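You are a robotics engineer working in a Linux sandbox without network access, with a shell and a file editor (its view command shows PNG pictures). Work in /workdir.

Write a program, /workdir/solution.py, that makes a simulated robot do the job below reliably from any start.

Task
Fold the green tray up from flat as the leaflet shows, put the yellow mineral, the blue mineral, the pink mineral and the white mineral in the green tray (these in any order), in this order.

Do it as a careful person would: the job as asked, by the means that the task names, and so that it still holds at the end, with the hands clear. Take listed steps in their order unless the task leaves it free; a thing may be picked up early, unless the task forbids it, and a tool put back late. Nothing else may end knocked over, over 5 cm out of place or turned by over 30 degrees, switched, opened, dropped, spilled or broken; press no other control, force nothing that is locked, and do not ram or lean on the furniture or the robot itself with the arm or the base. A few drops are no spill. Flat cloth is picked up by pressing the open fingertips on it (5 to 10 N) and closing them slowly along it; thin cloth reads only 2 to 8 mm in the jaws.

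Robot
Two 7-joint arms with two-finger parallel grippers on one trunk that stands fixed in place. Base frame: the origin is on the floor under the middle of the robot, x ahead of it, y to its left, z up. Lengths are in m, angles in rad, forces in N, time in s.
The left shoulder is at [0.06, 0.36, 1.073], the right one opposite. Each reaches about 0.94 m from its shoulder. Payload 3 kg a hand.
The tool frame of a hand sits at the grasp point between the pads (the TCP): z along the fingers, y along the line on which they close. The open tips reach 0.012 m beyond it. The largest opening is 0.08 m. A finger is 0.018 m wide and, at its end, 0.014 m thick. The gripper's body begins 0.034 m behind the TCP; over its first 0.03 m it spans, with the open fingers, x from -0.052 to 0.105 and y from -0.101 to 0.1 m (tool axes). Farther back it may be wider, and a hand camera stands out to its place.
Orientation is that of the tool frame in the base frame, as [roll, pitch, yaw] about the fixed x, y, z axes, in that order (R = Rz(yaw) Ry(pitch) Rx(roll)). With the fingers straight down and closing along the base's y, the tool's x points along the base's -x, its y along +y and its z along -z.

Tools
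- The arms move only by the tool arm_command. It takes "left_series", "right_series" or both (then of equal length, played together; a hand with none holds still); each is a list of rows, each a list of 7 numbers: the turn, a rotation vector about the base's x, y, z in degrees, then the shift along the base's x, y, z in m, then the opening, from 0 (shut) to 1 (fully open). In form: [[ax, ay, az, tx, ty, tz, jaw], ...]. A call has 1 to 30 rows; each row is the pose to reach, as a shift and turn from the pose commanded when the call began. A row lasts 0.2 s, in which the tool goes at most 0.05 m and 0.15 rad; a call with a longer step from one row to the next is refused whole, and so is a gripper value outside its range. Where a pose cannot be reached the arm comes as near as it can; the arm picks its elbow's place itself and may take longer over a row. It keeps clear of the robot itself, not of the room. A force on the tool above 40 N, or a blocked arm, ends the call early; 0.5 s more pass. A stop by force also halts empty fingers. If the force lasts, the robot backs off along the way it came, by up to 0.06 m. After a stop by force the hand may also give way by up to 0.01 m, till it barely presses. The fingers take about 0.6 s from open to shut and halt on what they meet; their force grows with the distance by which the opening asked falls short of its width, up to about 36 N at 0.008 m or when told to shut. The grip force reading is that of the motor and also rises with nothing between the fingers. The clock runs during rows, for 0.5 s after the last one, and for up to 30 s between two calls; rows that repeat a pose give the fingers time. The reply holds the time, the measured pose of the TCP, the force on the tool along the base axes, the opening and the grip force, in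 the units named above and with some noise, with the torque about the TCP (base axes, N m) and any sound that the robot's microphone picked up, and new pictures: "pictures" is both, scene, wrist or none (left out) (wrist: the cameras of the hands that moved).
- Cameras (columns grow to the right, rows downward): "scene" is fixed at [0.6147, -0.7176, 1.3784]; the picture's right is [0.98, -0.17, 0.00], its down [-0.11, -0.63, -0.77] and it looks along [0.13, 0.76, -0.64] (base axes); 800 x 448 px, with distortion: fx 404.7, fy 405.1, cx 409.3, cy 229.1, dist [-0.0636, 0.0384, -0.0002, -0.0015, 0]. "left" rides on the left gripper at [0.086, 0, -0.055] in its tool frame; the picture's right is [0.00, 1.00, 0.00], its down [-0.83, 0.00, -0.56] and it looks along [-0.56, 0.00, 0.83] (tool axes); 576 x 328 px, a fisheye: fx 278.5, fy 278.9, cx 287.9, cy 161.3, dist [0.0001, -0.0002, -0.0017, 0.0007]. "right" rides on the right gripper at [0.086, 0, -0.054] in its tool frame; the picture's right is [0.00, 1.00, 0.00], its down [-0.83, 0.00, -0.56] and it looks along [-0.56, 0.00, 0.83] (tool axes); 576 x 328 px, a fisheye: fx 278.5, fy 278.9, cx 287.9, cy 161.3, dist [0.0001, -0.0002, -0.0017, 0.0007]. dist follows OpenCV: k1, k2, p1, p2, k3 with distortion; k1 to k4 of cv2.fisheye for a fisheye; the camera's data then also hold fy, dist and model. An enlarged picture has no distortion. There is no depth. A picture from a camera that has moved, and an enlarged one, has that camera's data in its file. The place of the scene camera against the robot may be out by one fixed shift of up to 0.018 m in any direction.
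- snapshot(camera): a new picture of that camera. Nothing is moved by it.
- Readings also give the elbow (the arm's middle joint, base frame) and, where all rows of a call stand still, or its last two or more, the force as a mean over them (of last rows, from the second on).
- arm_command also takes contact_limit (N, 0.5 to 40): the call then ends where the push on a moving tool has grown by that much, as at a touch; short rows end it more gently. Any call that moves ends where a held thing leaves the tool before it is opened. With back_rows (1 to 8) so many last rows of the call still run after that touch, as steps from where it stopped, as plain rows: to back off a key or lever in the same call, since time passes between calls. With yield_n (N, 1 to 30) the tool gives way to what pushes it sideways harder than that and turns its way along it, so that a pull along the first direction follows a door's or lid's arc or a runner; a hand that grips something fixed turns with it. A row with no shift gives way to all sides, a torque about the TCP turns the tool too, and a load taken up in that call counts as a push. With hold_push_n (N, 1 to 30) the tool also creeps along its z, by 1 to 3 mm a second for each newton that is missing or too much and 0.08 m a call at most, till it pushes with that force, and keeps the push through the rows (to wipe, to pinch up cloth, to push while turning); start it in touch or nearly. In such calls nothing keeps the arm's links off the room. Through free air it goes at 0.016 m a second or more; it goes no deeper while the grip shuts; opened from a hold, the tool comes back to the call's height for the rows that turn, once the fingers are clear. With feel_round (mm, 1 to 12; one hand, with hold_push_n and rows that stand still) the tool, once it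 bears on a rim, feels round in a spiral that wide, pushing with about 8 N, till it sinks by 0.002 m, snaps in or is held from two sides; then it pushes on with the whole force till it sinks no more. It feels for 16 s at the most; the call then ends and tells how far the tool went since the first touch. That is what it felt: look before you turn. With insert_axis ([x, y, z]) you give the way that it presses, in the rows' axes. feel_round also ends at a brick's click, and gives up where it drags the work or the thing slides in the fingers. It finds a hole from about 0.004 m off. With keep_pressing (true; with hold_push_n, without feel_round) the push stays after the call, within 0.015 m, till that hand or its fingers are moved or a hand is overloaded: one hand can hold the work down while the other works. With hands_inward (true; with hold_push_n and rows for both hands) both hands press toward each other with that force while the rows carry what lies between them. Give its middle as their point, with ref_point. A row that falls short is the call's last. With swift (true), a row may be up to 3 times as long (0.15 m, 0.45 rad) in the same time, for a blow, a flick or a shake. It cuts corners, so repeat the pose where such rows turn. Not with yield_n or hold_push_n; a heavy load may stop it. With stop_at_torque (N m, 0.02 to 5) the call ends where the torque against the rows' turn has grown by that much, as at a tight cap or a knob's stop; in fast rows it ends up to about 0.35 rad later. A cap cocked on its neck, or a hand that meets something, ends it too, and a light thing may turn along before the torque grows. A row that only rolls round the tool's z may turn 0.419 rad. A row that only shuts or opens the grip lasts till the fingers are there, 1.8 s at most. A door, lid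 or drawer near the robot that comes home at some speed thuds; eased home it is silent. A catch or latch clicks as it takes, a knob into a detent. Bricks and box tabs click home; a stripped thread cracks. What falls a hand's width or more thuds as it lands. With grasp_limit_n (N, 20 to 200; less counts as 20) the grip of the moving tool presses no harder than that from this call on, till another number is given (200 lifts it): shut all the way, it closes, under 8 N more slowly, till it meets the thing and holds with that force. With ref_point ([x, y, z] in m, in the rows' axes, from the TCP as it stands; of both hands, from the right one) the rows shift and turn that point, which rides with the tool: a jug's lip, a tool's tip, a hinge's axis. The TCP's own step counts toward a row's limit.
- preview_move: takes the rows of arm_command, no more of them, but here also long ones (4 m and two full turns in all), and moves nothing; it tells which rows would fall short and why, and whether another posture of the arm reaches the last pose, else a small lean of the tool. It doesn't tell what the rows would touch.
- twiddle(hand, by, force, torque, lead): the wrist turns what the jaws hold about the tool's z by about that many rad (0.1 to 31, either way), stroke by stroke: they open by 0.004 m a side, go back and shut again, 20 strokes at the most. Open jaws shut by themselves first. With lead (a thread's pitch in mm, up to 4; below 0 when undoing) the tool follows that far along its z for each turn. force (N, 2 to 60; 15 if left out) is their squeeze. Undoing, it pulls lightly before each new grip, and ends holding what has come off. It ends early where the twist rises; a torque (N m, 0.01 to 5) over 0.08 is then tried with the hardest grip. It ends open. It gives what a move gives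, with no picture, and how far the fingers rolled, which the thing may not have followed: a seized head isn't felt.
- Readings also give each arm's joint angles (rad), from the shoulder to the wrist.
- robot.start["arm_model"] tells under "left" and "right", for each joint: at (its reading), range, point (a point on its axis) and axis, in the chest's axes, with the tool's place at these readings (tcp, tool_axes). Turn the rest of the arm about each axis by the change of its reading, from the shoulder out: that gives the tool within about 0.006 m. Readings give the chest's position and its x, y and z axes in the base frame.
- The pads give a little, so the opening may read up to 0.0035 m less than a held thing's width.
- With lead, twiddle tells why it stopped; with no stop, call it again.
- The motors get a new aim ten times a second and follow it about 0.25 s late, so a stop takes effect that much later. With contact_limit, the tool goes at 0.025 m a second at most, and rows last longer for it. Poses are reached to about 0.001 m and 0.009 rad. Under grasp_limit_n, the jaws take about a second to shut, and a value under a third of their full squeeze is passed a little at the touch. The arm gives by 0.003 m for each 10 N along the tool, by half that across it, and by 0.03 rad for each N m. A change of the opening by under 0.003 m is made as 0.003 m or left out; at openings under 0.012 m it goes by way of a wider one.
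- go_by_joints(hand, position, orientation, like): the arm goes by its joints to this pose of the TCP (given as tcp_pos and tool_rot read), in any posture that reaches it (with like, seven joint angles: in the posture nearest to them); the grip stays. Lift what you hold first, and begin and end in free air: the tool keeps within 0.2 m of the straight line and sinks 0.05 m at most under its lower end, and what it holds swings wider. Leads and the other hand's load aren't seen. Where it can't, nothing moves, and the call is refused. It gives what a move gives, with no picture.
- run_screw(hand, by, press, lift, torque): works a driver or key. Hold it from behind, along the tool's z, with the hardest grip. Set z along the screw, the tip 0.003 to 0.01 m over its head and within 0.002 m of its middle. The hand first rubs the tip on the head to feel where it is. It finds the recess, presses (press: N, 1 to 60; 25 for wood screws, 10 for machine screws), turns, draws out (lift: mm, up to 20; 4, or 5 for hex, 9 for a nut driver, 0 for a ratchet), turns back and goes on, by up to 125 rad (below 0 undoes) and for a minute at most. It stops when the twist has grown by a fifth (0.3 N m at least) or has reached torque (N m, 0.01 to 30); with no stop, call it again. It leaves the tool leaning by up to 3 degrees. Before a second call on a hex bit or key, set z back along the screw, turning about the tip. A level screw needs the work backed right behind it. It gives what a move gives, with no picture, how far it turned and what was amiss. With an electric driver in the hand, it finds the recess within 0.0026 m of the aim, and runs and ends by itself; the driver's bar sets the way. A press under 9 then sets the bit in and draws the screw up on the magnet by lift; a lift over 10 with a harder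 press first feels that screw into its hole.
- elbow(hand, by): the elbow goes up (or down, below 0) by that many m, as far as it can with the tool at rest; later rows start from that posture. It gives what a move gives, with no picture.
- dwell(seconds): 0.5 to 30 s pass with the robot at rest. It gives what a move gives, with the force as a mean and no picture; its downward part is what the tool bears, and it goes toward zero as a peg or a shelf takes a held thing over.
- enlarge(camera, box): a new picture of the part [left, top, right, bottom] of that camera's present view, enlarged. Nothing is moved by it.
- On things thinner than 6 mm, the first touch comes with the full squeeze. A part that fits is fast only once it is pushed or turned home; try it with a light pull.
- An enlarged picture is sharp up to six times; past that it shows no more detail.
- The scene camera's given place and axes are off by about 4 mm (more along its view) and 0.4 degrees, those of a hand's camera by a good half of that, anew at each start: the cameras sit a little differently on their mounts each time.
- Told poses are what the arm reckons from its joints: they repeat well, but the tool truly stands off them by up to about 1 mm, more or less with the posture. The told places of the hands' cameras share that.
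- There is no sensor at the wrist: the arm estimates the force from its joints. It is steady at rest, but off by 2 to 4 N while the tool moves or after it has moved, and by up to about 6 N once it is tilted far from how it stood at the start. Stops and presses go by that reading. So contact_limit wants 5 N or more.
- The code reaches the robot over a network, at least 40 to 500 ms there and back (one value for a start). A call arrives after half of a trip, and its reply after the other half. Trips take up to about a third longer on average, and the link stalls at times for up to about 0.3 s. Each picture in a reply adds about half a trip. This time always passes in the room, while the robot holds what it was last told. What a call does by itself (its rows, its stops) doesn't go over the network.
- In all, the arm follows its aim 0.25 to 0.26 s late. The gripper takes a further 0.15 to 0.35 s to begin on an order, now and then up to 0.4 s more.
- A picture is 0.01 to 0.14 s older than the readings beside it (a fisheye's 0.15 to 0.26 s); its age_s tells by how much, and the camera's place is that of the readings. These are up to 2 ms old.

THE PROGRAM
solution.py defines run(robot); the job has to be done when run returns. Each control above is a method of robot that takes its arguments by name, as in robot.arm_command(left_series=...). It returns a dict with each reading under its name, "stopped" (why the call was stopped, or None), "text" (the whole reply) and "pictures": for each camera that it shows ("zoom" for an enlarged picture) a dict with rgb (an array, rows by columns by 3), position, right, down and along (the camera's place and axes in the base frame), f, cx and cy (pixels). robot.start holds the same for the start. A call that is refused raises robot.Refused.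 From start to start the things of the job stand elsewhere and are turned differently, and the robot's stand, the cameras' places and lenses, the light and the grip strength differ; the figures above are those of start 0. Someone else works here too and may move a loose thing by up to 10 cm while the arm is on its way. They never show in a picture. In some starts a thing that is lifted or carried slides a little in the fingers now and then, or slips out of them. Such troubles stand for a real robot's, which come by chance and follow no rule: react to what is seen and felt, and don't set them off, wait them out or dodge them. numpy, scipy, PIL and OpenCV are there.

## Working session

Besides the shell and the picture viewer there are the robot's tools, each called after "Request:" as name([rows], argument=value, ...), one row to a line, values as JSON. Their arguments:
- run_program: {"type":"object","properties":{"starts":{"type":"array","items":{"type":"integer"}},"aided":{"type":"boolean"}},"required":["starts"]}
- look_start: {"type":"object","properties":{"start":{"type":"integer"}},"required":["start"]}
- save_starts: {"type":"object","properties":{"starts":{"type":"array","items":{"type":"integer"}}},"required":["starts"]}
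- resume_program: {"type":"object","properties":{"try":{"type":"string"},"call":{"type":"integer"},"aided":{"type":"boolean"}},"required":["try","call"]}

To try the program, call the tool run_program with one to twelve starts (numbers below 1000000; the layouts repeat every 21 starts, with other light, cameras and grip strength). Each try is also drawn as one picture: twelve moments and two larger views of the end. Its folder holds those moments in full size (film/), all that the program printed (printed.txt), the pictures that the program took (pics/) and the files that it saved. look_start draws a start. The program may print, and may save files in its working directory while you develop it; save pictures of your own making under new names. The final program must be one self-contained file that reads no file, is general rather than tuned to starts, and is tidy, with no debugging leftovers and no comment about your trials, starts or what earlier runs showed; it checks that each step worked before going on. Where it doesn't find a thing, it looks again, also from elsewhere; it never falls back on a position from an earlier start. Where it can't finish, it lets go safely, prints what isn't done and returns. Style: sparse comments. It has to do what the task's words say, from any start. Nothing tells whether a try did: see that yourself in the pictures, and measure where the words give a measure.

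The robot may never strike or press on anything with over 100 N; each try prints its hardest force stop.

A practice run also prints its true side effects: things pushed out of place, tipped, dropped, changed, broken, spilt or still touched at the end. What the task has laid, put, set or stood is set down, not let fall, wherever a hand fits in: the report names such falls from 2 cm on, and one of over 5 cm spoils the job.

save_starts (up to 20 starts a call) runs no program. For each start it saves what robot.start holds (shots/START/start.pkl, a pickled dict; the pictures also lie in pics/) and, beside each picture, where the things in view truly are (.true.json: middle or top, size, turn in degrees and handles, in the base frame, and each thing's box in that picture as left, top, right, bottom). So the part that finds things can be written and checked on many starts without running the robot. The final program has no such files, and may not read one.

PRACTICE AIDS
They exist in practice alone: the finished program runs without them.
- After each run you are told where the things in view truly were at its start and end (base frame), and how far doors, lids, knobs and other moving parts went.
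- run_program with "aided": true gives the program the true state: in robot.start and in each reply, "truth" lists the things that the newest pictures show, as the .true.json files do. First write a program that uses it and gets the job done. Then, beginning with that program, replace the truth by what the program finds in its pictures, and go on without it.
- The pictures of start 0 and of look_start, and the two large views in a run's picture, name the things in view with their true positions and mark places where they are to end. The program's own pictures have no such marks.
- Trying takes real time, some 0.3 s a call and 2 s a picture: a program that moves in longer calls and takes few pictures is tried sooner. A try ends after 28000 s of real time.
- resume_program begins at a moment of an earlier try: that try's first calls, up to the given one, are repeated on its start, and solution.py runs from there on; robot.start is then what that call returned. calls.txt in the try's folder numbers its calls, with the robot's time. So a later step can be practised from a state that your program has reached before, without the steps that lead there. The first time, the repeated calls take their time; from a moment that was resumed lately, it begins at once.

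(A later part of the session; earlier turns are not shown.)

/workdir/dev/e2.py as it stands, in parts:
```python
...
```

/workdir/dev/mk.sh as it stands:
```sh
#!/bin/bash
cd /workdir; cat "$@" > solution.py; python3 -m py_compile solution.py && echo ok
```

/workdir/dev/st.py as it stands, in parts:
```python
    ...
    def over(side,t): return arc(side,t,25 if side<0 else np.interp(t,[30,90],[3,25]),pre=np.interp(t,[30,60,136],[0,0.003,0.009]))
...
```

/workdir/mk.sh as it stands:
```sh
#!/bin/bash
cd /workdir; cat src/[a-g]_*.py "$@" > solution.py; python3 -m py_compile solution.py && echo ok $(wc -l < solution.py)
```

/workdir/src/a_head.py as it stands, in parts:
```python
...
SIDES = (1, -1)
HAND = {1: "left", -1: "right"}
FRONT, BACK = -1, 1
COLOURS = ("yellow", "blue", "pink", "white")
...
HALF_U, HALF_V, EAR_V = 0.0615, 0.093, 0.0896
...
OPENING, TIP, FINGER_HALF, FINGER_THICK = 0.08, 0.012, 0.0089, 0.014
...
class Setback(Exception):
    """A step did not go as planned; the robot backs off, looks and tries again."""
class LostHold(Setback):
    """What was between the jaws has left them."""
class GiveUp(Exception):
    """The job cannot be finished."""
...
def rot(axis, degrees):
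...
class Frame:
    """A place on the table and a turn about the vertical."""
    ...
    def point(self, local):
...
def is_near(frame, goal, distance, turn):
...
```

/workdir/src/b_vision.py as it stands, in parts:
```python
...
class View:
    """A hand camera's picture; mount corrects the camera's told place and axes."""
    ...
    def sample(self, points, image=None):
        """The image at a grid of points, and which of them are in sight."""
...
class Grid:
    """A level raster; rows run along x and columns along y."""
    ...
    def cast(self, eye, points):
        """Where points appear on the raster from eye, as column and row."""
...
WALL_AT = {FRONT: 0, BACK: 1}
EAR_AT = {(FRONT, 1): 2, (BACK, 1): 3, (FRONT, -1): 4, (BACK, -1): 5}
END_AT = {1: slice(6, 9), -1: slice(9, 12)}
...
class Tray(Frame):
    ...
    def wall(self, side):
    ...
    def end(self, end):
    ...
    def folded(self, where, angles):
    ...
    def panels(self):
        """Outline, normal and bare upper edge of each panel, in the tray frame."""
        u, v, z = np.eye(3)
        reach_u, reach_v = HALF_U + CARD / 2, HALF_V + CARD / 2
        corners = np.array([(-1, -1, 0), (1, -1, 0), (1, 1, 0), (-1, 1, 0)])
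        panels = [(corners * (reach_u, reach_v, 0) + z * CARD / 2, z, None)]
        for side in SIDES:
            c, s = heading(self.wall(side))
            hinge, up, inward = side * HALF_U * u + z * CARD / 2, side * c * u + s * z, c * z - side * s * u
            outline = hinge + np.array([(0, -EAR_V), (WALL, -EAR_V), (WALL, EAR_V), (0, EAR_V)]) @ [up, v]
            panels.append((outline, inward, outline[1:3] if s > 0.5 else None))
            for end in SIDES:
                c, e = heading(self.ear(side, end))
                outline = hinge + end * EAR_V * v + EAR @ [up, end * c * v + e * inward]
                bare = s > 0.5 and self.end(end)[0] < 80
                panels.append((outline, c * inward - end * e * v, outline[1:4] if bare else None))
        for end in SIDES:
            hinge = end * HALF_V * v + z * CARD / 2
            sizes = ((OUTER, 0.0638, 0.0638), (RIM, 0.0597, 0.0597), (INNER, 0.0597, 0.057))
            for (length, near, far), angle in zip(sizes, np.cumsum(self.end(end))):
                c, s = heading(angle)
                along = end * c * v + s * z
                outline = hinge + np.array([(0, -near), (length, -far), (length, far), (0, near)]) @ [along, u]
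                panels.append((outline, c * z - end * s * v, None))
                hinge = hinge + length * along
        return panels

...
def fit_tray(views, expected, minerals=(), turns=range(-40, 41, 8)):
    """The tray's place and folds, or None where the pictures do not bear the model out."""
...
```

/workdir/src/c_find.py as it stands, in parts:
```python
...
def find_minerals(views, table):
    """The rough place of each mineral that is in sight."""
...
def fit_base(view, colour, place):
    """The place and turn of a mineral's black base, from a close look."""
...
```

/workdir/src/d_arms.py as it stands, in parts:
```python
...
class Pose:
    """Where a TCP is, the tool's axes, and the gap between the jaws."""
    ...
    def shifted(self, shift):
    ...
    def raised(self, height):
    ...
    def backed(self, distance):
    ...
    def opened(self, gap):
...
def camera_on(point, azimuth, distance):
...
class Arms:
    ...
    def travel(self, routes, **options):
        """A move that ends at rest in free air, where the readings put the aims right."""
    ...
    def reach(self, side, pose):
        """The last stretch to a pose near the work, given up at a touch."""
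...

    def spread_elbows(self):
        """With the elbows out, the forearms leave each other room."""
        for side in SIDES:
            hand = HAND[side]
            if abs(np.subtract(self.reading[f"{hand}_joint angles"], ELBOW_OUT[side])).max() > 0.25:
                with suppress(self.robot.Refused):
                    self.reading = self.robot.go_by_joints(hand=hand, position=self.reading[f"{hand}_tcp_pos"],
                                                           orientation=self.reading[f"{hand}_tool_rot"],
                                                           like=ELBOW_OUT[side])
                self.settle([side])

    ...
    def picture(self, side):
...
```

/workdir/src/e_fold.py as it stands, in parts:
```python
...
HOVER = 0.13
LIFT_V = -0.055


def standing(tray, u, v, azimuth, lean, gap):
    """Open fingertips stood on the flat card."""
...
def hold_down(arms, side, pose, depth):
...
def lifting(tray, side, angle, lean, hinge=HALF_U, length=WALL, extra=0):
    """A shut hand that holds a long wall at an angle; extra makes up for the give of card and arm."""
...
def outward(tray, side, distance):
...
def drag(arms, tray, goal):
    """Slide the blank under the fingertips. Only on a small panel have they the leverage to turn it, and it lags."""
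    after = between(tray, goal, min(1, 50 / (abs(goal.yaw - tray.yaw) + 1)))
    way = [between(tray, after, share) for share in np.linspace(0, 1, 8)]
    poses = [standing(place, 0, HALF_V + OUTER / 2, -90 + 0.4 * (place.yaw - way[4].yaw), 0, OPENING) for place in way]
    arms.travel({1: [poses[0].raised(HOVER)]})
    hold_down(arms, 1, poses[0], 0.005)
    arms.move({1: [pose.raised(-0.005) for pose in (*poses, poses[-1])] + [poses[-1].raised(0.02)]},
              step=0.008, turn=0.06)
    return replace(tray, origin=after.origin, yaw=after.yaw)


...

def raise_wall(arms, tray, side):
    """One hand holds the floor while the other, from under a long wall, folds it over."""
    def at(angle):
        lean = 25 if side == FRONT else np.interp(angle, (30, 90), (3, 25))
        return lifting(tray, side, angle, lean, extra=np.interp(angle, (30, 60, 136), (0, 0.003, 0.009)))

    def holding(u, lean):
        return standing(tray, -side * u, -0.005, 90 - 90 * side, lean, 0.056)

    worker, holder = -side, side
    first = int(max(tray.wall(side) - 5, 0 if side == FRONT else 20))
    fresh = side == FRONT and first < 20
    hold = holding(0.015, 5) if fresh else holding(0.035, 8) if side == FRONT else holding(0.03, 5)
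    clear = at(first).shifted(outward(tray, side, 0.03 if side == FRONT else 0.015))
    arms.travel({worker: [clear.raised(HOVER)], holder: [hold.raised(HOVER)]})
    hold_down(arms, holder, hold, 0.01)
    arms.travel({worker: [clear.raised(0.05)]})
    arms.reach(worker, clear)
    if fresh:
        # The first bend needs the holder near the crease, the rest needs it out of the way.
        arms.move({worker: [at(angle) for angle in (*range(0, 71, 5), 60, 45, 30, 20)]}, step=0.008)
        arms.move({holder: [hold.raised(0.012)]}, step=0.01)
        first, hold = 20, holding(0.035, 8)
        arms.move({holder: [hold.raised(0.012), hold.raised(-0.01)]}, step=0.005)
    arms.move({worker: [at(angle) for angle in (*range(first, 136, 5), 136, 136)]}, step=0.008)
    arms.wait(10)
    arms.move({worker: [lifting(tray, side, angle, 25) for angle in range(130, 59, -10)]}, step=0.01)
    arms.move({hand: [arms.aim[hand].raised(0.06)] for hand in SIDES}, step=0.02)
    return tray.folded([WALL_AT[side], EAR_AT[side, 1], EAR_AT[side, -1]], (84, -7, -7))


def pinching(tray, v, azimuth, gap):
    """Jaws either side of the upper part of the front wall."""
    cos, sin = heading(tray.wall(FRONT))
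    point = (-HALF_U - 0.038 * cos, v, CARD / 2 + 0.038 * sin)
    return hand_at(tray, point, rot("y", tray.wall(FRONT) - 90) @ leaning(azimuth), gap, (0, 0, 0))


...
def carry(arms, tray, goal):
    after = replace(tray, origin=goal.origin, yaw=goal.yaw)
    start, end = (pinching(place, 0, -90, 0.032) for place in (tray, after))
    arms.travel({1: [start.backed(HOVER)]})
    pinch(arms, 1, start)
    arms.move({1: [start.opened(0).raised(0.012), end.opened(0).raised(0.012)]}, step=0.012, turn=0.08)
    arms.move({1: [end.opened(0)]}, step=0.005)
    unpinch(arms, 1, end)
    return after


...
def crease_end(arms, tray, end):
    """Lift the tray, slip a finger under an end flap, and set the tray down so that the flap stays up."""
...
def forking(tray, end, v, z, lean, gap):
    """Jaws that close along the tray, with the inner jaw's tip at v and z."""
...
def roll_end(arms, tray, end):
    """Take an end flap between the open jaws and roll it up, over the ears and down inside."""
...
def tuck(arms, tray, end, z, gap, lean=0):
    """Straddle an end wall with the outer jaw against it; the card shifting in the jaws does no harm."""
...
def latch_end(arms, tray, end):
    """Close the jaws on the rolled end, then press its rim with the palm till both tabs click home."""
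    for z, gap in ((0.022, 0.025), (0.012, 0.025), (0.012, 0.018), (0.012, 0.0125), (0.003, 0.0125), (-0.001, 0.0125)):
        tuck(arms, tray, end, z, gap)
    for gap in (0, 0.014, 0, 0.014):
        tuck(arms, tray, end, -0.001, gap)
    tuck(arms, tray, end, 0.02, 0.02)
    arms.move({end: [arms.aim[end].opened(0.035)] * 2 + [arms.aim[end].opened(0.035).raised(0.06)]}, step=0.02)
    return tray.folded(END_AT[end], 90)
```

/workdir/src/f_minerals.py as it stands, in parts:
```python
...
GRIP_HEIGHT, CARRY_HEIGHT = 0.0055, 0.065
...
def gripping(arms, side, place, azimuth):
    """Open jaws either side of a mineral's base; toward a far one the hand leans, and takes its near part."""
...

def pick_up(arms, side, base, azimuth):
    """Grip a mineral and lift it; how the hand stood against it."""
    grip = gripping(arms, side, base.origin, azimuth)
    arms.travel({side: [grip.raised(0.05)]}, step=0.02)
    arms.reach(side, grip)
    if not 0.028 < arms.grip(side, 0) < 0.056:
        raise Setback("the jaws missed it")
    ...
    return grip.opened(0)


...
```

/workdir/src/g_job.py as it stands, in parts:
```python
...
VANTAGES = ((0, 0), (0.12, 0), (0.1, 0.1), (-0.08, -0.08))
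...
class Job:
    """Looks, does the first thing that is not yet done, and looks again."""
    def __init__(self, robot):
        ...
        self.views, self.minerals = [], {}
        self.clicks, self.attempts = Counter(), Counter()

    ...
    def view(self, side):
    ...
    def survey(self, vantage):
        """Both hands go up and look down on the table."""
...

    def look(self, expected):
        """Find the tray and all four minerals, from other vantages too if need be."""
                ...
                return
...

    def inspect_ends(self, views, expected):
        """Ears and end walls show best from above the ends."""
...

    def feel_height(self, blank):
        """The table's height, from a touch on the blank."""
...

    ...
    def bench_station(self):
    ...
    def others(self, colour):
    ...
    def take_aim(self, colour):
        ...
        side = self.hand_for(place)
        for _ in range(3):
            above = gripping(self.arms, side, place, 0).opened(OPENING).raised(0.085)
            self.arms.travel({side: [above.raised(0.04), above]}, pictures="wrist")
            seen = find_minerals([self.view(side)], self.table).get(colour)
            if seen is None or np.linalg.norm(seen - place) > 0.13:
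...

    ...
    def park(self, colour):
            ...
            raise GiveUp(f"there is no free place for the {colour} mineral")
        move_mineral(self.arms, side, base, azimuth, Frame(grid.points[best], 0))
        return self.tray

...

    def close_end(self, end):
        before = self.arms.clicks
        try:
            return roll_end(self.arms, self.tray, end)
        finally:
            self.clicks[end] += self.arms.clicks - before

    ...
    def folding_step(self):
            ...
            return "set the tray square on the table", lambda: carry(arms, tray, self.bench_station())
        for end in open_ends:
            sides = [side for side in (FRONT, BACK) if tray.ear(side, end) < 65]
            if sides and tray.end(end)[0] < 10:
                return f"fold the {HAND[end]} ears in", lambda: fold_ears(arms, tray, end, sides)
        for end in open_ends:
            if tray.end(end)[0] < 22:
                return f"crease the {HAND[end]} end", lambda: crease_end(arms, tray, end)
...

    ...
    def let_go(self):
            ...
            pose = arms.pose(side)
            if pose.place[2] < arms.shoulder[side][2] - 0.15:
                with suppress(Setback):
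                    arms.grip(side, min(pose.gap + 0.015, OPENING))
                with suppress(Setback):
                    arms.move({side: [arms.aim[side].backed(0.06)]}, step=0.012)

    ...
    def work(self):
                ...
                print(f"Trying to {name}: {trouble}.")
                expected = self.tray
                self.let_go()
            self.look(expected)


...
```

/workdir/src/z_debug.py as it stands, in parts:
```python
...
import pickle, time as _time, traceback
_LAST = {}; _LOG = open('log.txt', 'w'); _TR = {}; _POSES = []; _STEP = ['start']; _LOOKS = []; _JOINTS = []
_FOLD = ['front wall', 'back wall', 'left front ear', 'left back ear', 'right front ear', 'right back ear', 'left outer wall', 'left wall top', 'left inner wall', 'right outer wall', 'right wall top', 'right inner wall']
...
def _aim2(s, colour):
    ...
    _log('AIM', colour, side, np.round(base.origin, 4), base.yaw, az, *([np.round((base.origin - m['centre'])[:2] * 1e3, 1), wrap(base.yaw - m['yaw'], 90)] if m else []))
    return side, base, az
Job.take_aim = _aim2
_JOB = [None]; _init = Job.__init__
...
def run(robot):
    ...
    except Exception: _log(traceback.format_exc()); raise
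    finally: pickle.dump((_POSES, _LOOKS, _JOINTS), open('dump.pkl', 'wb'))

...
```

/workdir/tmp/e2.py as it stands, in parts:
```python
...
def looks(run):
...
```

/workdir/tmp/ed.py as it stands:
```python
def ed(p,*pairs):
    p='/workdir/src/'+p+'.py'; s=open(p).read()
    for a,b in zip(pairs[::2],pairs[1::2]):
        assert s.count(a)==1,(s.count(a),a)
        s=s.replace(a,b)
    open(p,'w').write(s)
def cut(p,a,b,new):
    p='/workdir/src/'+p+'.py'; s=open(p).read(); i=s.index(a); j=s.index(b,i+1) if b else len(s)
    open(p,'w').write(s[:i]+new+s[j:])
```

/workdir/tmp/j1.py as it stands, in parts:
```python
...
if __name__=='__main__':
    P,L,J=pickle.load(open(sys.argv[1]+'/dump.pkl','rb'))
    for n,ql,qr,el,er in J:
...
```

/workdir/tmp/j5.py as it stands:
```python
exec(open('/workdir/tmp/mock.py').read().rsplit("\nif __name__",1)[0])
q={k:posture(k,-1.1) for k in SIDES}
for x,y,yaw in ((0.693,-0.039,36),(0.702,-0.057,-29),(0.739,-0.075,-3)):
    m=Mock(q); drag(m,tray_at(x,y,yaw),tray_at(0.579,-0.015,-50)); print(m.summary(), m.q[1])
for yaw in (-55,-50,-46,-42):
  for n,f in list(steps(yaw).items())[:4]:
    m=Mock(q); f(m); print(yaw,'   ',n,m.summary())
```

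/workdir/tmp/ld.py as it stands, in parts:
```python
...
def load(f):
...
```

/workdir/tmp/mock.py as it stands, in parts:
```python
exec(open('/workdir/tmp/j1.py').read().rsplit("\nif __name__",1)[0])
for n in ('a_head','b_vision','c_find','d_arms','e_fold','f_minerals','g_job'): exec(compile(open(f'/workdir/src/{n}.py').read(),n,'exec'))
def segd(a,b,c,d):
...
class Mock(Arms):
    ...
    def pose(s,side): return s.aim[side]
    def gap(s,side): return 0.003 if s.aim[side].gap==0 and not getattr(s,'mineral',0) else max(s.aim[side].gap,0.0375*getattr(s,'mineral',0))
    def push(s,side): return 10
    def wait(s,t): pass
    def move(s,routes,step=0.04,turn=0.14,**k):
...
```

View /workdir/tmp/m1.png

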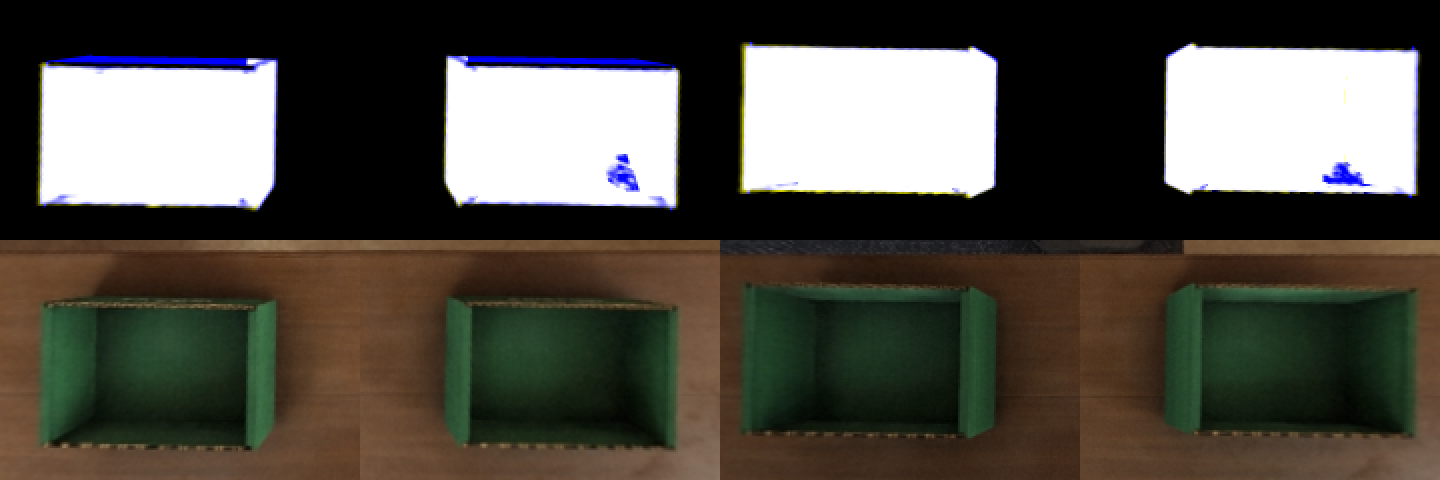

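```bash
cd /workdir && cat > tmp/e3.py <<'EOF'
exec(open('/workdir/tmp/e2.py').read().rsplit("\nif __name__",1)[0])
d='runs/044_start16'; M=next(looks('044'))['mounts']
out=[]
for n,c,p in (('277_left','yellow',(0.718,0.234)),('290_left','blue',(0.816,0.25)),('301_right','pink',(0.718,-0.393)),('313_right','white',(0.791,-0.348))):
    v=View(load(f'{d}/pics/{n}.png'),M[1 if 'left' in n else -1]); p=np.array([*p,0.7405])
    g=Grid(p[:2]-0.045,p[:2]+0.045,0.7505,0.0003); im=v.sample(g.points)[0]
    im=(255*(im/255)**0.6).astype(np.uint8)[...,::-1].copy(); b=fit_base(v,c,p); print(b)
    q=g.cast(v.eye,b.point([(-.019,-.019,.01),(.019,-.019,.01),(.019,.019,.01),(-.019,.019,.01)]))
    for k in q: cv2.circle(im,tuple(int(x) for x in k),3,(0,255,0),-1)
    out.append(im[:300,:300])
cv2.imwrite('tmp/m1.png',np.hstack(out))
EOF
python3 tmp/e3.py
```

```text
Frame(origin=array([0.72, 0.24, 0.74]), yaw=42)
Frame(origin=array([0.81, 0.25, 0.74]), yaw=-15)
Frame(origin=array([ 0.72, -0.39,  0.74]), yaw=0)
Frame(origin=array([ 0.79, -0.35,  0.74]), yaw=-12)
```

View /workdir/tmp/m1.png

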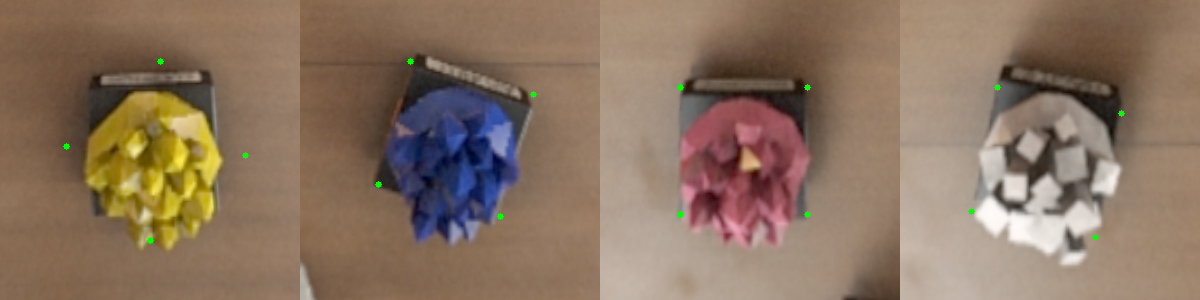

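```bash
cd /workdir && ls runs/036_start5 runs/036_start5/pics | tr '\n' ' '; ls runs | sed -n '36,60p' | tr '\n' ' '; for f in tmp/c5.py tmp/c6.py; do echo "--- $f"; head -30 $f; done
```

```text
runs/036_start5: calls.txt film film.png pics printed.txt solution.py truth.json  runs/036_start5/pics: 000_left.json 000_left.png 000_right.json 000_right.png 000_scene.json 000_scene.png 002_left.json 002_left.png 002_right.json 002_right.png 002_scene.json 002_scene.png 004_left.json 004_left.png 007_left.json 007_left.png 009_left.json 009_left.png 013_right.json 013_right.png 016_right.json 016_right.png 018_right.json 018_right.png 036_start15 036_start19 036_start2 036_start5 036_start6 037_start5 038_start14 040_start16 041_start2 042_start16 043_start2 044_start16 --- tmp/c5.py
import pickle,numpy as np,cv2
from scipy.optimize import minimize
np.set_printoptions(precision=2,suppress=True,linewidth=200)
names,D=pickle.load(open('/tmp/D.pkl','rb'))
pos=np.vstack([F[(d<0.005)&(w>0.2)] for s,F,w,d,_ in D]); neg=np.vstack([F[(d>0.04)&(w>0.2)&(F[...,0]>0.3)&(F[...,3]>0.1)][::3] for s,F,w,d,_ in D])
print(len(pos),len(neg))
for i,n in enumerate(names): print(n,np.percentile(pos[:,i],[1,10,50,90,99]),np.percentile(neg[:,i],[1,10,50,90,99]))
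def fit(idx):
    X=np.vstack([pos,neg])[:,idx]; X=np.c_[X,np.ones(len(X))].astype(float); y=np.r_[np.ones(len(pos)),-np.ones(len(neg))]; wt=np.where(y>0,3.,1.)
    def f(w):
        m=y*(X@w); p=1/(1+np.exp(np.clip(m,-30,30)))
        return wt@np.logaddexp(0,-m)+0.2*w[:-1]@w[:-1], -(wt*p*y)@X+0.4*np.r_[w[:-1],0]
    r=minimize(f,np.zeros(X.shape[1]),jac=True,method='L-BFGS-B'); return r.fun,r.x
idx=[]
for k in range(8):
    res=[(fit(idx+[i]),i) for i in range(len(names)) if i not in idx]; (l,w),i=min(res,key=lambda r:r[0][0]); idx.append(i)
    m=[]
    for s,F,wt,d,_ in D:
        S=F[...,idx]@w[:-1]+w[-1]; ok=wt>0.2
        if (ok&(d<0.005)).any(): m.append((S[ok&(d<0.02)].max(),S[ok&(d>0.05)].max()))
    m=np.array(m); print([names[j] for j in idx],w,round(l),np.percentile(m[:,0],[0,5,50]),np.percentile(m[:,1],[50,95,100]),(m[:,0]<m[:,1]).sum(),len(m))
--- tmp/c6.py
import pickle,numpy as np,cv2
np.set_printoptions(precision=2,suppress=True,linewidth=200)
names,D=pickle.load(open('/tmp/D.pkl','rb'))
X,Y=np.meshgrid(np.arange(0.5,1.02,0.002),np.arange(-0.47,0.39,0.002),indexing='ij')
inside=(X>0.525)&(Y>-0.445)&(Y<0.362)&(X<1.0)
def ev(f,show=False):
    m=[];ims=[]
    for a,b in zip(D[::2],D[1::2]):
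        w=[q[2]**1.5 for q in (a,b)]; W=w[0]+w[1]
        S=sum(f({n:q[1][...,i] for i,n in enumerate(names)})*k for q,k in zip((a,b),w))/(W+0.03)*inside; d=a[3]
        if not (W[d<0.005]>0.05).all(): continue
        k=np.unravel_index((S*(d<0.03)).argmax(),S.shape); k2=np.unravel_index((S*(d>0.05)).argmax(),S.shape)
        m.append((S[k],S[k2],S[k2]/S[k],d[k]*1e3))
        if show:
            im=(a if w[0][k2]>w[1][k2] else b)[4].copy(); cv2.circle(im,(int(k2[1]),int(k2[0])),14,(255,0,0),1); cv2.putText(im,'%s %.2f %.2f'%(a[0],S[k],S[k2]),(3,12),0,0.45,(255,255,0)); ims.append((S[k2]/S[k],im))
    print(len(m),*np.percentile(m,[0,10,50,90,100],axis=0).T)
    if show:
        ims=[i for _,i in sorted(ims,key=lambda p:-p[0])[:6]]; cv2.imwrite('tmp/m1.png',np.vstack([np.hstack(ims[:3]),np.hstack(ims[3:])])[:,:,::-1])
ev(lambda F:F['neutral']*(F['iso_i']+F['iso_m']))
ev(lambda F:F['neutral']*(F['iso_i']+F['iso_m']-F['pit']))
ev(lambda F:F['neutral']*(F['iso_i']+2*F['iso_m']-F['iso_o']))
ev(lambda F:F['neutral']**2*np.sqrt(abs(F['iso_i']*F['iso_m']))*(1-F['pit']))
ev(lambda F:F['neutral']**2*np.sqrt(abs(F['iso_i']*F['iso_m'])),True)
```

```bash
cd /workdir && python3 - <<'EOF'
exec(open('/workdir/tmp/ed.py').read())
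cut('g_job','    def look(self, expected):','    def feel_height','''    def inspect_ends(self, tray):
        """Ears and end walls show best from above the ends."""
        self.arms.travel({side: [camera_on(tray.point((0, 0.08 * side, 0)), -90 * side, 0.33)] for side in SIDES},
                         pictures="wrist")
        return [self.view(side) for side in SIDES]

    def look(self, expected):
        """Find the tray and all four minerals, from other vantages too if need be."""
        close = self.inspect_ends(expected) if is_near(expected, self.bench_station(), 0.04, 20) else []
        self.views, tray, minerals = list(close), None, {}
        for vantage in VANTAGES:
            views = list(self.survey(vantage).values())
            self.views += views
            minerals = {**find_minerals(views + close, self.table), **minerals}
            tray = tray or fit_tray(views + close, expected, minerals.values())
            if tray and len(minerals) == len(COLOURS):
                if close and is_near(tray, expected, 0.02, 10):
                    tray = fit_tray(close, replace(tray, folds=expected.folds), minerals.values(), (0,)) or tray
                self.tray, self.minerals = tray, minerals
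                return
        lost = [f"the {colour} mineral" for colour in COLOURS if colour not in minerals] + ["the tray"] * (not tray)
        raise GiveUp(f"cannot find {' or '.join(lost)}")

''')
ed('g_job','''        for _ in range(3):
            above = gripping(self.arms, side, place, 0).opened(OPENING).raised(0.085)
            self.arms.travel({side: [above.raised(0.04), above]}, pictures="wrist")
''','''        self.arms.step_aside(-side)
        for _ in range(3):
            above = gripping(self.arms, side, place, (0, 20, -20)[self.setbacks % 3]).opened(OPENING).raised(0.085)
            self.arms.travel({side: [above.raised(0.04), above]}, pictures="wrist")
''','self.clicks, self.attempts = Counter(), Counter()','self.clicks, self.attempts, self.setbacks = Counter(), Counter(), 0',
'''                expected = self.tray
''','''                expected, self.setbacks = self.tray, self.setbacks + 1
''',
'''            if pose.place[2] < arms.shoulder[side][2] - 0.15:
''','''            if pose.place[2] < arms.shoulder[side][2] - 0.15:
                if arms.aim[side].gap == 0 and pose.gap > 0.025:
                    with suppress(Setback):
                        arms.move({side: [arms.aim[side].raised(-0.08)]}, step=0.005, contact_limit=7)
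''')
ed('d_arms','''    def spread_elbows(self):''','''    def step_aside(self, side):
        self.travel({side: [self.aim[side].shifted((0, 0.14 * side, 0))]})

    def spread_elbows(self):''')
cut('f_minerals','def pick_up(',None,'''def pick_up(arms, side, grip):
    arms.travel({side: [grip.raised(0.05)]}, step=0.02)
    arms.reach(side, grip)
    if not 0.028 < arms.grip(side, 0) < 0.046:
        raise Setback("the jaws have not got its base")


def set_down(arms, side, pose, height):
    """Carry the held mineral at a height above pose, and lower it till it stands."""
    here = arms.aim[side]
    arms.move({side: [here.raised(pose.place[2] + height - here.place[2])]}, step=0.012)
    arms.travel({side: [pose.raised(height)]}, step=0.025, turn=0.12)
    if arms.gap(side) < 0.025:
        raise LostHold("it slipped out")
    arms.move({side: [pose.raised(-0.001)]}, step=0.005, contact_limit=7)
    if arms.pose(side).place[2] > pose.place[2] + 0.012:
        raise Setback("something is in the way")


def release(arms, side):
    arms.grip(side, arms.gap(side) + 0.012)
    arms.move({side: [arms.aim[side].raised(0.07)]}, step=0.015)


def move_mineral(arms, side, base, azimuth, goal, height=CARRY_HEIGHT):
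    """Stand a mineral at the goal, or back where it was if that does not work out."""
    grip = gripping(arms, side, base.origin, azimuth)
    pick_up(arms, side, grip)
    turn = rot("z", goal.yaw - azimuth)
    try:
        set_down(arms, side, Pose(goal.origin + turn @ (grip.place - base.origin), turn @ grip.axes, 0), height)
    except LostHold:
        raise
    except Setback:
        set_down(arms, side, grip.opened(0), height)
        raise
    release(arms, side)


''')
ed('e_fold','''    arms.travel({1: [poses[0].raised(HOVER)]})
''','''    arms.step_aside(-1)
    arms.travel({1: [poses[0].raised(HOVER)]})
''','''    arms.travel({1: [start.backed(HOVER)]})
''','''    arms.step_aside(-1)
    arms.travel({1: [start.backed(HOVER)]})
''')
cut('e_fold','def raise_wall(','def pinching','''def raise_wall(arms, tray, side):
    """One hand holds the floor while the other, from under a long wall, folds it over."""
    def at(angle):
        lean = 25 if side == FRONT else np.interp(angle, (30, 90), (3, 25))
        return lifting(tray, side, angle, lean, extra=np.interp(angle, (30, 60, 136), (0, 0.003, 0.009)))

    def holding(u):
        return standing(tray, -side * u, -0.005, 90 - 90 * side, 8 if side == FRONT else 5, 0.056)

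    worker, holder = -side, side
    first = int(max(tray.wall(side) - 5, 0 if side == FRONT else 20))
    near, far = holding(0.005), holding(0.035 if side == FRONT else 0.03)
    clear = at(first).shifted(outward(tray, side, 0.03 if side == FRONT else 0.015))
    arms.travel({worker: [clear.raised(HOVER)], holder: [near.raised(HOVER)]})
    hold_down(arms, holder, near, 0.008)
    arms.travel({worker: [clear.raised(0.05)]})
    arms.reach(worker, clear)
    # The first bend needs the holder near the crease, the rest needs it out of the way.
    for angle in range(first, 86, 10):
        arms.move({worker: [at(angle), at(angle + 5)]}, step=0.008)
    arms.move({worker: [at(angle) for angle in (75, 60, 45, 35)]}, step=0.008)
    arms.move({holder: [near.raised(0.012), far.raised(0.012), far.raised(-0.008)]}, step=0.005)
    for angle in range(35, 136, 10):
        arms.move({worker: [at(angle), at(min(angle + 5, 136))]}, step=0.008)
    arms.wait(10)
    arms.move({worker: [lifting(tray, side, angle, 25) for angle in range(130, 59, -10)]}, step=0.01)
    arms.move({hand: [arms.aim[hand].raised(0.06)] for hand in SIDES}, step=0.02)
    return tray.folded([WALL_AT[side], EAR_AT[side, 1], EAR_AT[side, -1]], (84, -7, -7))


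''')
ed('z_debug',"""    return side, base, az
Job.take_aim""","""    _AIMS.append(dict(colour=colour, side=side, sum=int(s.arms.picture(side)['rgb'].sum()), mount=s.mounts[side], truth=m, base=(base.origin, base.yaw), table=tuple(s.table.__dict__.values())))
    return side, base, az
Job.take_aim""","_LAST = {};","_LAST = {}; _AIMS = [];","pickle.dump((_POSES, _LOOKS, _JOINTS), open('dump.pkl', 'wb'))","pickle.dump((_POSES, _LOOKS, _JOINTS, _AIMS), open('dump.pkl', 'wb'))")
EOF
sed -i 's/    def push(s,side): return 10/    def push(s,side): return 10\n    def spread_elbows(s): pass/' tmp/mock.py; python3 tmp/j5.py | sed -n '8,15p'; ./res.py 044 62 "set the"
```

```text
-50     crease clr 0.210 err 0.0002 dq 0.18 marg 0.55 0.52
-50     front clr 0.197 err 0.0002 dq 0.18 marg 0.55 0.49
-50     back clr 0.216 err 0.0002 dq 0.12 marg 0.56 0.39
-50     carry clr 0.424 err 0.0002 dq 0.12 marg 0.49 1.02
-46     crease clr 0.206 err 0.0002 dq 0.18 marg 0.54 0.50
-46     front clr 0.193 err 0.0002 dq 0.18 marg 0.55 0.48
-46     back clr 0.212 err 0.0002 dq 0.13 marg 0.57 0.38
-46     carry clr 0.424 err 0.0002 dq 0.11 marg 0.50 1.02
ok 1279
044_start16
```

Request:
resume_program(try="044_start16", call=62, aided=true)

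```text
start 16: the program ran to its end; ended at 315 s after 63 calls; force stops 0; side effects: none; picture: runs/045_start16/film.png
truly, at the start (base frame, m): green tray middle [0.737, -0.031, 0.741], turned -95.0 degrees; yellow mineral middle [0.653, 0.224, 0.758], turned -118.0 degrees; green tray inside top [0.741, -0.031, 0.743], turned -95.0 degrees; blue mineral middle [0.816, 0.25, 0.759], turned -109.0 degrees; pink mineral middle [0.602, -0.316, 0.759], turned -114.0 degrees; white mineral middle [0.791, -0.348, 0.759], turned -101.0 degrees; green tray right front ear middle [0.642, -0.14, 0.741], turned to 0.0 degrees (shut 90.0, open 0.0); green tray left inner wall middle [0.752, 0.141, 0.741], turned to 0.0 degrees (shut 90.0, open 0.0); green tray left front ear middle [0.663, 0.093, 0.741], turned to 0.0 degrees (shut 90.0, open 0.0); green tray left wall top middle [0.749, 0.114, 0.741], turned to 0.0 degrees (shut 90.0, open 0.0); green tray left outer wall middle [0.747, 0.086, 0.741], turned to 0.0 degrees (shut 90.0, open 0.0); green tray right inner wall middle [0.722, -0.202, 0.741], turned to 0.0 degrees (shut 90.0, open 0.0); green tray right wall top middle [0.724, -0.175, 0.741], turned to 0.0 degrees (shut 90.0, open 0.0); green tray right outer wall middle [0.726, -0.148, 0.741], turned to 0.0 degrees (shut 90.0, open 0.0); green tray front wall middle [0.651, -0.023, 0.741], turned to 0.0 degrees (shut 90.0, open 0.0); green tray left back ear middle [0.831, 0.079, 0.741], turned to 0.0 degrees (shut 90.0, open 0.0)
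truly, at the end (base frame, m): green tray middle [0.583, -0.019, 0.741], turned -138.0 degrees; yellow mineral middle [0.718, 0.234, 0.758], turned -88.0 degrees; green tray inside top [0.586, -0.022, 0.743], turned -138.0 degrees; blue mineral middle [0.816, 0.25, 0.759], turned -109.0 degrees; pink mineral middle [0.719, -0.394, 0.759], turned -90.0 degrees; white mineral middle [0.791, -0.348, 0.759], turned -101.0 degrees; green tray left front ear middle [0.626, 0.109, 0.764], turned to -7.5 degrees (shut 90.0, open 0.0); green tray right back ear middle [0.542, -0.147, 0.764], turned to -8.4 degrees (shut 90.0, open 0.0); green tray front wall middle [0.541, 0.029, 0.766], turned to 84.9 degrees (shut 90.0, open 0.0); green tray back wall middle [0.626, -0.066, 0.766], turned to 85.2 degrees (shut 90.0, open 0.0); green tray left wall top middle [0.691, 0.078, 0.742], turned to 0.1 degrees (shut 90.0, open 0.0); green tray left outer wall middle [0.671, 0.06, 0.742], turned to 0.1 degrees (shut 90.0, open 0.0); green tray left inner wall middle [0.711, 0.096, 0.742], turned to -0.0 degrees (shut 90.0, open 0.0); green tray right wall top middle [0.476, -0.115, 0.742], turned to -0.0 degrees (shut 90.0, open 0.0); green tray right inner wall middle [0.455, -0.133, 0.742], turned to -0.0 degrees (shut 90.0, open 0.0); green tray right outer wall middle [0.496, -0.097, 0.742], turned to 0.1 degrees (shut 90.0, open 0.0)
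truly, parts that move: green tray right front ear turns from 90 (shut) to 0 (open) degrees: 0 at the start, -19.2 to 0 on the way, -7.5 at the end; green tray left inner wall turns from 90 (shut) to 0 (open) degrees: 0 at the start, 0 to 0 on the way, -0 at the end; green tray left front ear turns from 90 (shut) to 0 (open) degrees: 0 at the start, -19.2 to 0 on the way, -7.5 at the end; green tray left wall top turns from 90 (shut) to 0 (open) degrees: 0 at the start, 0 to 0.1 on the way, 0.1 at the end; green tray left outer wall turns from 90 (shut) to 0 (open) degrees: 0 at the start, 0 to 1 on the way, 0.1 at the end; green tray right inner wall turns from 90 (shut) to 0 (open) degrees: 0 at the start, 0 to 0 on the way, -0 at the end; green tray right wall top turns from 90 (shut) to 0 (open) degrees: 0 at the start, 0 to 0 on the way, -0 at the end; green tray right outer wall turns from 90 (shut) to 0 (open) degrees: 0 at the start, 0 to 2.5 on the way, 0.1 at the end
Not done: debug stop.
```

```bash
cd /workdir && ./lg.py 045 64 130 | grep "#" | sed -E 's/ t=[0-9]+//; s/g=[0-9.]+//g; s/\| ([-0-9]+ [-0-9]+) .*@/| \1 @/' | cut -c1-110
```

```text
 #64 L18 z=101.8 F=0,-1,0  R18 z=133.9 F=-1,1,2  | 0 24 @0.583,-0.018,-48 t0 
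 #65 R3 z=65.3 F=-0,0,-1  | 0 24 @0.583,-0.018,-48 t0 
 #66 R11 z=12.6 F=3,1,2  | 0 24 @0.583,-0.018,-48 t0 
 #67 R4 z=3.9 F=-2,-3,21  | 0 24 @0.583,-0.018,-48 t0 
 #68 L3 z=22.3 F=1,-1,1  (R 21) | 0 24 @0.583,-0.018,-48 t0 
 #69 L11 z=-27.9 F=-1,1,0  (R 21) | 0 24 @0.583,-0.018,-48 t0 
 #70 L5 z=-22.2 F=-1,2,-2  (R 20) | 2 24 @0.583,-0.018,-48 t0 
 #71 L2 z=-12.3 F=-2,3,-4  (R 21) | 13 24 @0.583,-0.018,-48 t0 
 #72 L2 z=-1.3 F=-2,3,-6  (R 19) | 21 24 @0.583,-0.018,-48 t0 
 #73 L2 z=9.1 F=-4,3,-5  (R 19) | 32 24 @0.583,-0.018,-48 t0 
 #74 L2 z=18.7 F=-4,3,-5  (R 19) | 45 24 @0.583,-0.018,-48 t0 
 #75 L2 z=25.6 F=-4,3,-5  (R 20) | 55 24 @0.583,-0.018,-48 t0 
 #76 L2 z=30.2 F=-6,4,-4  (R 20) | 66 24 @0.583,-0.018,-48 t0 
 #77 L2 z=34.4 F=-6,4,-1  (R 20) | 78 24 @0.583,-0.018,-48 t0 
 #78 L2 z=36.7 F=-7,4,-1  (R 20) | 89 24 @0.583,-0.018,-48 t0 
 #79 L7 z=10.4 F=-1,-3,-0  (R 21) | 43 24 @0.583,-0.018,-48 t0 
 #80 R14 z=4.2 F=-4,-2,17  | 43 24 @0.583,-0.018,-48 t0 
 #81 L2 z=15.6 F=-1,-2,-2  (R 17) | 43 24 @0.583,-0.018,-48 t0 
 #82 L2 z=24.0 F=-1,-1,-3  (R 17) | 51 24 @0.583,-0.018,-48 t0 
 #83 L2 z=29.0 F=-1,1,-2  (R 17) | 62 24 @0.583,-0.018,-48 t0 
 #84 L2 z=33.4 F=-4,1,-2  (R 18) | 74 24 @0.583,-0.018,-48 t0 
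 #85 L2 z=34.5 F=-5,3,-1  (R 17) | 84 24 @0.583,-0.018,-48 t0 
 #86 L2 z=36.7 F=-4,2,0  (R 17) | 95 24 @0.583,-0.018,-48 t0 
 #87 L2 z=35.8 F=-4,2,2  (R 17) | 106 24 @0.583,-0.018,-48 t0 
 #88 L2 z=33.9 F=-3,2,3  (R 17) | 117 24 @0.583,-0.018,-48 t0 
 #89 L2 z=30.0 F=-4,2,2  (R 17) | 128 24 @0.583,-0.018,-48 t0 
 #90 L2 z=25.5 F=-7,3,4  (R 17) | 137 24 @0.583,-0.018,-48 t0 
 #91 L2 z=23.2 F=-7,3,7  (R 17) | 141 24 @0.583,-0.018,-48 t0 
 #92 dwell (L 9) (R 17) | 143 24 @0.583,-0.018,-48 t0 
 #93 L9 z=29.5 F=-1,-1,1  (R 17) | 85 24 @0.583,-0.018,-48 t0 
 #94 L3 z=89.5 F=0,-0,-1  R3 z=55.7 F=1,2,-1  | 85 24 @0.583,-0.018,-48 t0 
 #95 L21 z=304.2 F=-2,-1,-2  R21 z=302.9 F=1,2,-1  | 85 24 @0.583,-0.018,-48 t0 
 #96 L18 z=133.5 F=-0,-2,-1  R18 z=135.4 F=-0,-2,-0  | 85 24 @0.583,-0.018,-48 t0 
 #97 L3 z=64.5 F=-2,0,-1  | 85 24 @0.583,-0.018,-48 t0 
 #98 L11 z=12.3 F=-0,0,0  | 85 24 @0.583,-0.018,-48 t0 
 #99 L4 z=3.5 F=-5,3,15  | 85 24 @0.583,-0.018,-48 t0 
 #100 (L 15) R3 z=56.5 F=0,0,0  | 85 24 @0.583,-0.018,-48 t0 
 #101 (L 15) R11 z=5.5 F=0,0,1  | 85 24 @0.583,-0.018,-48 t0 
 #102 (L 15) R3 z=9.6 F=0,1,-2  | 85 27 @0.583,-0.018,-48 t0 
 #103 (L 15) R2 z=16.7 F=1,0,-2  | 85 34 @0.583,-0.018,-48 t0 
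 #104 (L 15) R2 z=23.2 F=3,-3,0  | 85 46 @0.583,-0.018,-48 t0 
 #105 (L 16) R2 z=28.5 F=7,-5,-1  | 85 56 @0.583,-0.018,-48 t0 
 #106 (L 15) R2 z=32.7 F=3,-4,1  | 85 68 @0.583,-0.018,-48 t0 
 #107 (L 16) R2 z=34.8 F=5,-4,0  | 85 80 @0.583,-0.018,-48 t0 
 #108 (L 16) R2 z=36.1 F=4,-4,2  | 85 91 @0.583,-0.018,-48 t0 
 #109 (L 15) R7 z=16.5 F=-2,1,2  | 85 44 @0.583,-0.018,-48 t0 
 #110 L13 z=3.6 F=-6,3,17  | 85 44 @0.583,-0.019,-48 t0 
 #111 (L 18) R2 z=20.0 F=2,-1,1  | 85 44 @0.583,-0.019,-48 t0 
 #112 (L 17) R2 z=25.5 F=3,-1,0  | 85 52 @0.583,-0.019,-48 t0 
 #113 (L 17) R2 z=30.3 F=2,-2,1  | 85 64 @0.583,-0.019,-48 t0 
 #114 (L 18) R2 z=33.2 F=3,-4,-0  | 85 75 @0.583,-0.019,-48 t0 
 #115 (L 18) R2 z=36.2 F=3,-5,2  | 85 86 @0.583,-0.019,-48 t0 
 #116 (L 17) R2 z=36.4 F=3,-2,-0  | 85 97 @0.583,-0.019,-48 t0 
 #117 (L 17) R2 z=35.2 F=4,-4,1  | 85 109 @0.583,-0.019,-48 t0 
 #118 (L 18) R2 z=33.1 F=7,-2,-0  | 85 118 @0.583,-0.019,-48 t0 
 #119 (L 17) R2 z=29.1 F=5,-3,0  | 85 130 @0.583,-0.019,-48 t0 
 #120 (L 17) R2 z=25.4 F=5,-5,6  | 85 137 @0.583,-0.019,-48 t0 
 #121 (L 17) R2 z=23.1 F=6,-6,9  | 85 142 @0.583,-0.019,-48 t0 
 #122 dwell (L 17) (R 10) | 85 143 @0.583,-0.019,-48 t0 
 #123 (L 17) R9 z=28.5 F=-2,0,2  | 85 85 @0.584,-0.019,-48 t0 
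 #124 L3 z=56.8 F=-1,-2,-1  R3 z=89.2 F=1,1,-0  | 85 85 @0.583,-0.019,-48 t0 
 #125 L21 z=303.5 F=-2,-1,-0  R21 z=303.2 F=0,1,-1  | 85 85 @0.583,-0.019,-48 t0 
```

```bash
cd /workdir && python3 - <<'EOF'
exec(open('/workdir/tmp/ed.py').read())
ed('e_fold','''    for angle in range(first, 86, 10):
        arms.move({worker: [at(angle), at(angle + 5)]}, step=0.008)
    arms.move({worker: [at(angle) for angle in (75, 60, 45, 35)]}, step=0.008)
''','''    arms.move({worker: [at(angle) for angle in (*range(first, 90, 5), 90, 90, 75, 60, 45, 35)]}, step=0.008)
''','''    for angle in range(35, 136, 10):
        arms.move({worker: [at(angle), at(min(angle + 5, 136))]}, step=0.008)
''','''    arms.move({worker: [at(angle) for angle in (*range(40, 136, 5), 136)]}, step=0.008)
''','''    for z, gap in ((0.022, 0.025), (0.012, 0.025), (0.012, 0.018), (0.012, 0.0125), (0.003, 0.0125), (-0.001, 0.0125)):
        tuck(arms, tray, end, z, gap)
    for gap in (0, 0.014, 0, 0.014):
        tuck(arms, tray, end, -0.001, gap)
''','''    before = arms.clicks
    for z, gap in ((0.022, 0.025), (0.012, 0.025), (0.012, 0.018), (0.012, 0.0125), (0.003, 0.0125), (-0.001, 0.0125)):
        tuck(arms, tray, end, z, gap)
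    for squeeze, z in enumerate((-0.001, -0.001, -0.002, -0.003)):
        if squeeze < 2 or arms.clicks < before + TABS:
            tuck(arms, tray, end, z, 0)
            tuck(arms, tray, end, z, 0.014)
''','''    return tray.folded(END_AT[end], 90)

''','''    return tray.folded(END_AT[end], 90)


def press_end(arms, tray, end):
    """Come down astride an end that is rolled in but has not clicked home."""
    astride = forking(tray, end, HALF_V - 0.026, 0.026, 0, 0.036)
    arms.step_aside(-end)
    arms.travel({end: [astride.raised(0.06)]})
    arms.reach(end, astride)
    return latch_end(arms, tray, end)

''','LIFT_V = -0.055\n','LIFT_V = -0.055\nTABS = 2\n')
ed('g_job','''    def close_end(self, end):
        before = self.arms.clicks
        try:
            return roll_end(self.arms, self.tray, end)
''','''    def close_end(self, end, method):
        before = self.arms.clicks
        try:
            return method(self.arms, self.tray, end)
''','''        for end in open_ends:
            if tray.end(end)[0] < 22:
                return f"crease the {HAND[end]} end", lambda: crease_end(arms, tray, end)
            return f"roll the {HAND[end]} end in", lambda: self.close_end(end)
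        return None
''','''        for end in SIDES:
            if tray.end(end)[0] < 22:
                return f"crease the {HAND[end]} end", lambda: crease_end(arms, tray, end)
            if end in open_ends:
                return f"roll the {HAND[end]} end in", lambda: self.close_end(end, roll_end)
            pressing = f"press the {HAND[end]} end home"
            if self.clicks[end] < TABS and self.attempts[pressing] < 2:
                return pressing, lambda: self.close_end(end, press_end)
        return None
''','''        move_mineral(self.arms, side, base, azimuth, Frame(grid.points[best], 0))
''','''        way = np.linspace(base.origin, grid.points[best], 20)
        clear = np.linalg.norm(way[:, None] - self.others(colour), axis=2).min() > 0.07 and self.tray.folds.max() < 12
        move_mineral(self.arms, side, base, azimuth, Frame(way[-1], 0), 0.018 if clear else CARRY_HEIGHT)
''')
EOF
sed -i "s/P,L,J=pickle.load(open(sys.argv\[1\]+'\/dump.pkl','rb'))/P,L,J=pickle.load(open(sys.argv[1]+'\/dump.pkl','rb'))[:3]/" tmp/j1.py; sh mk.sh src/z_debug.py
```

```text
ok 1293
```

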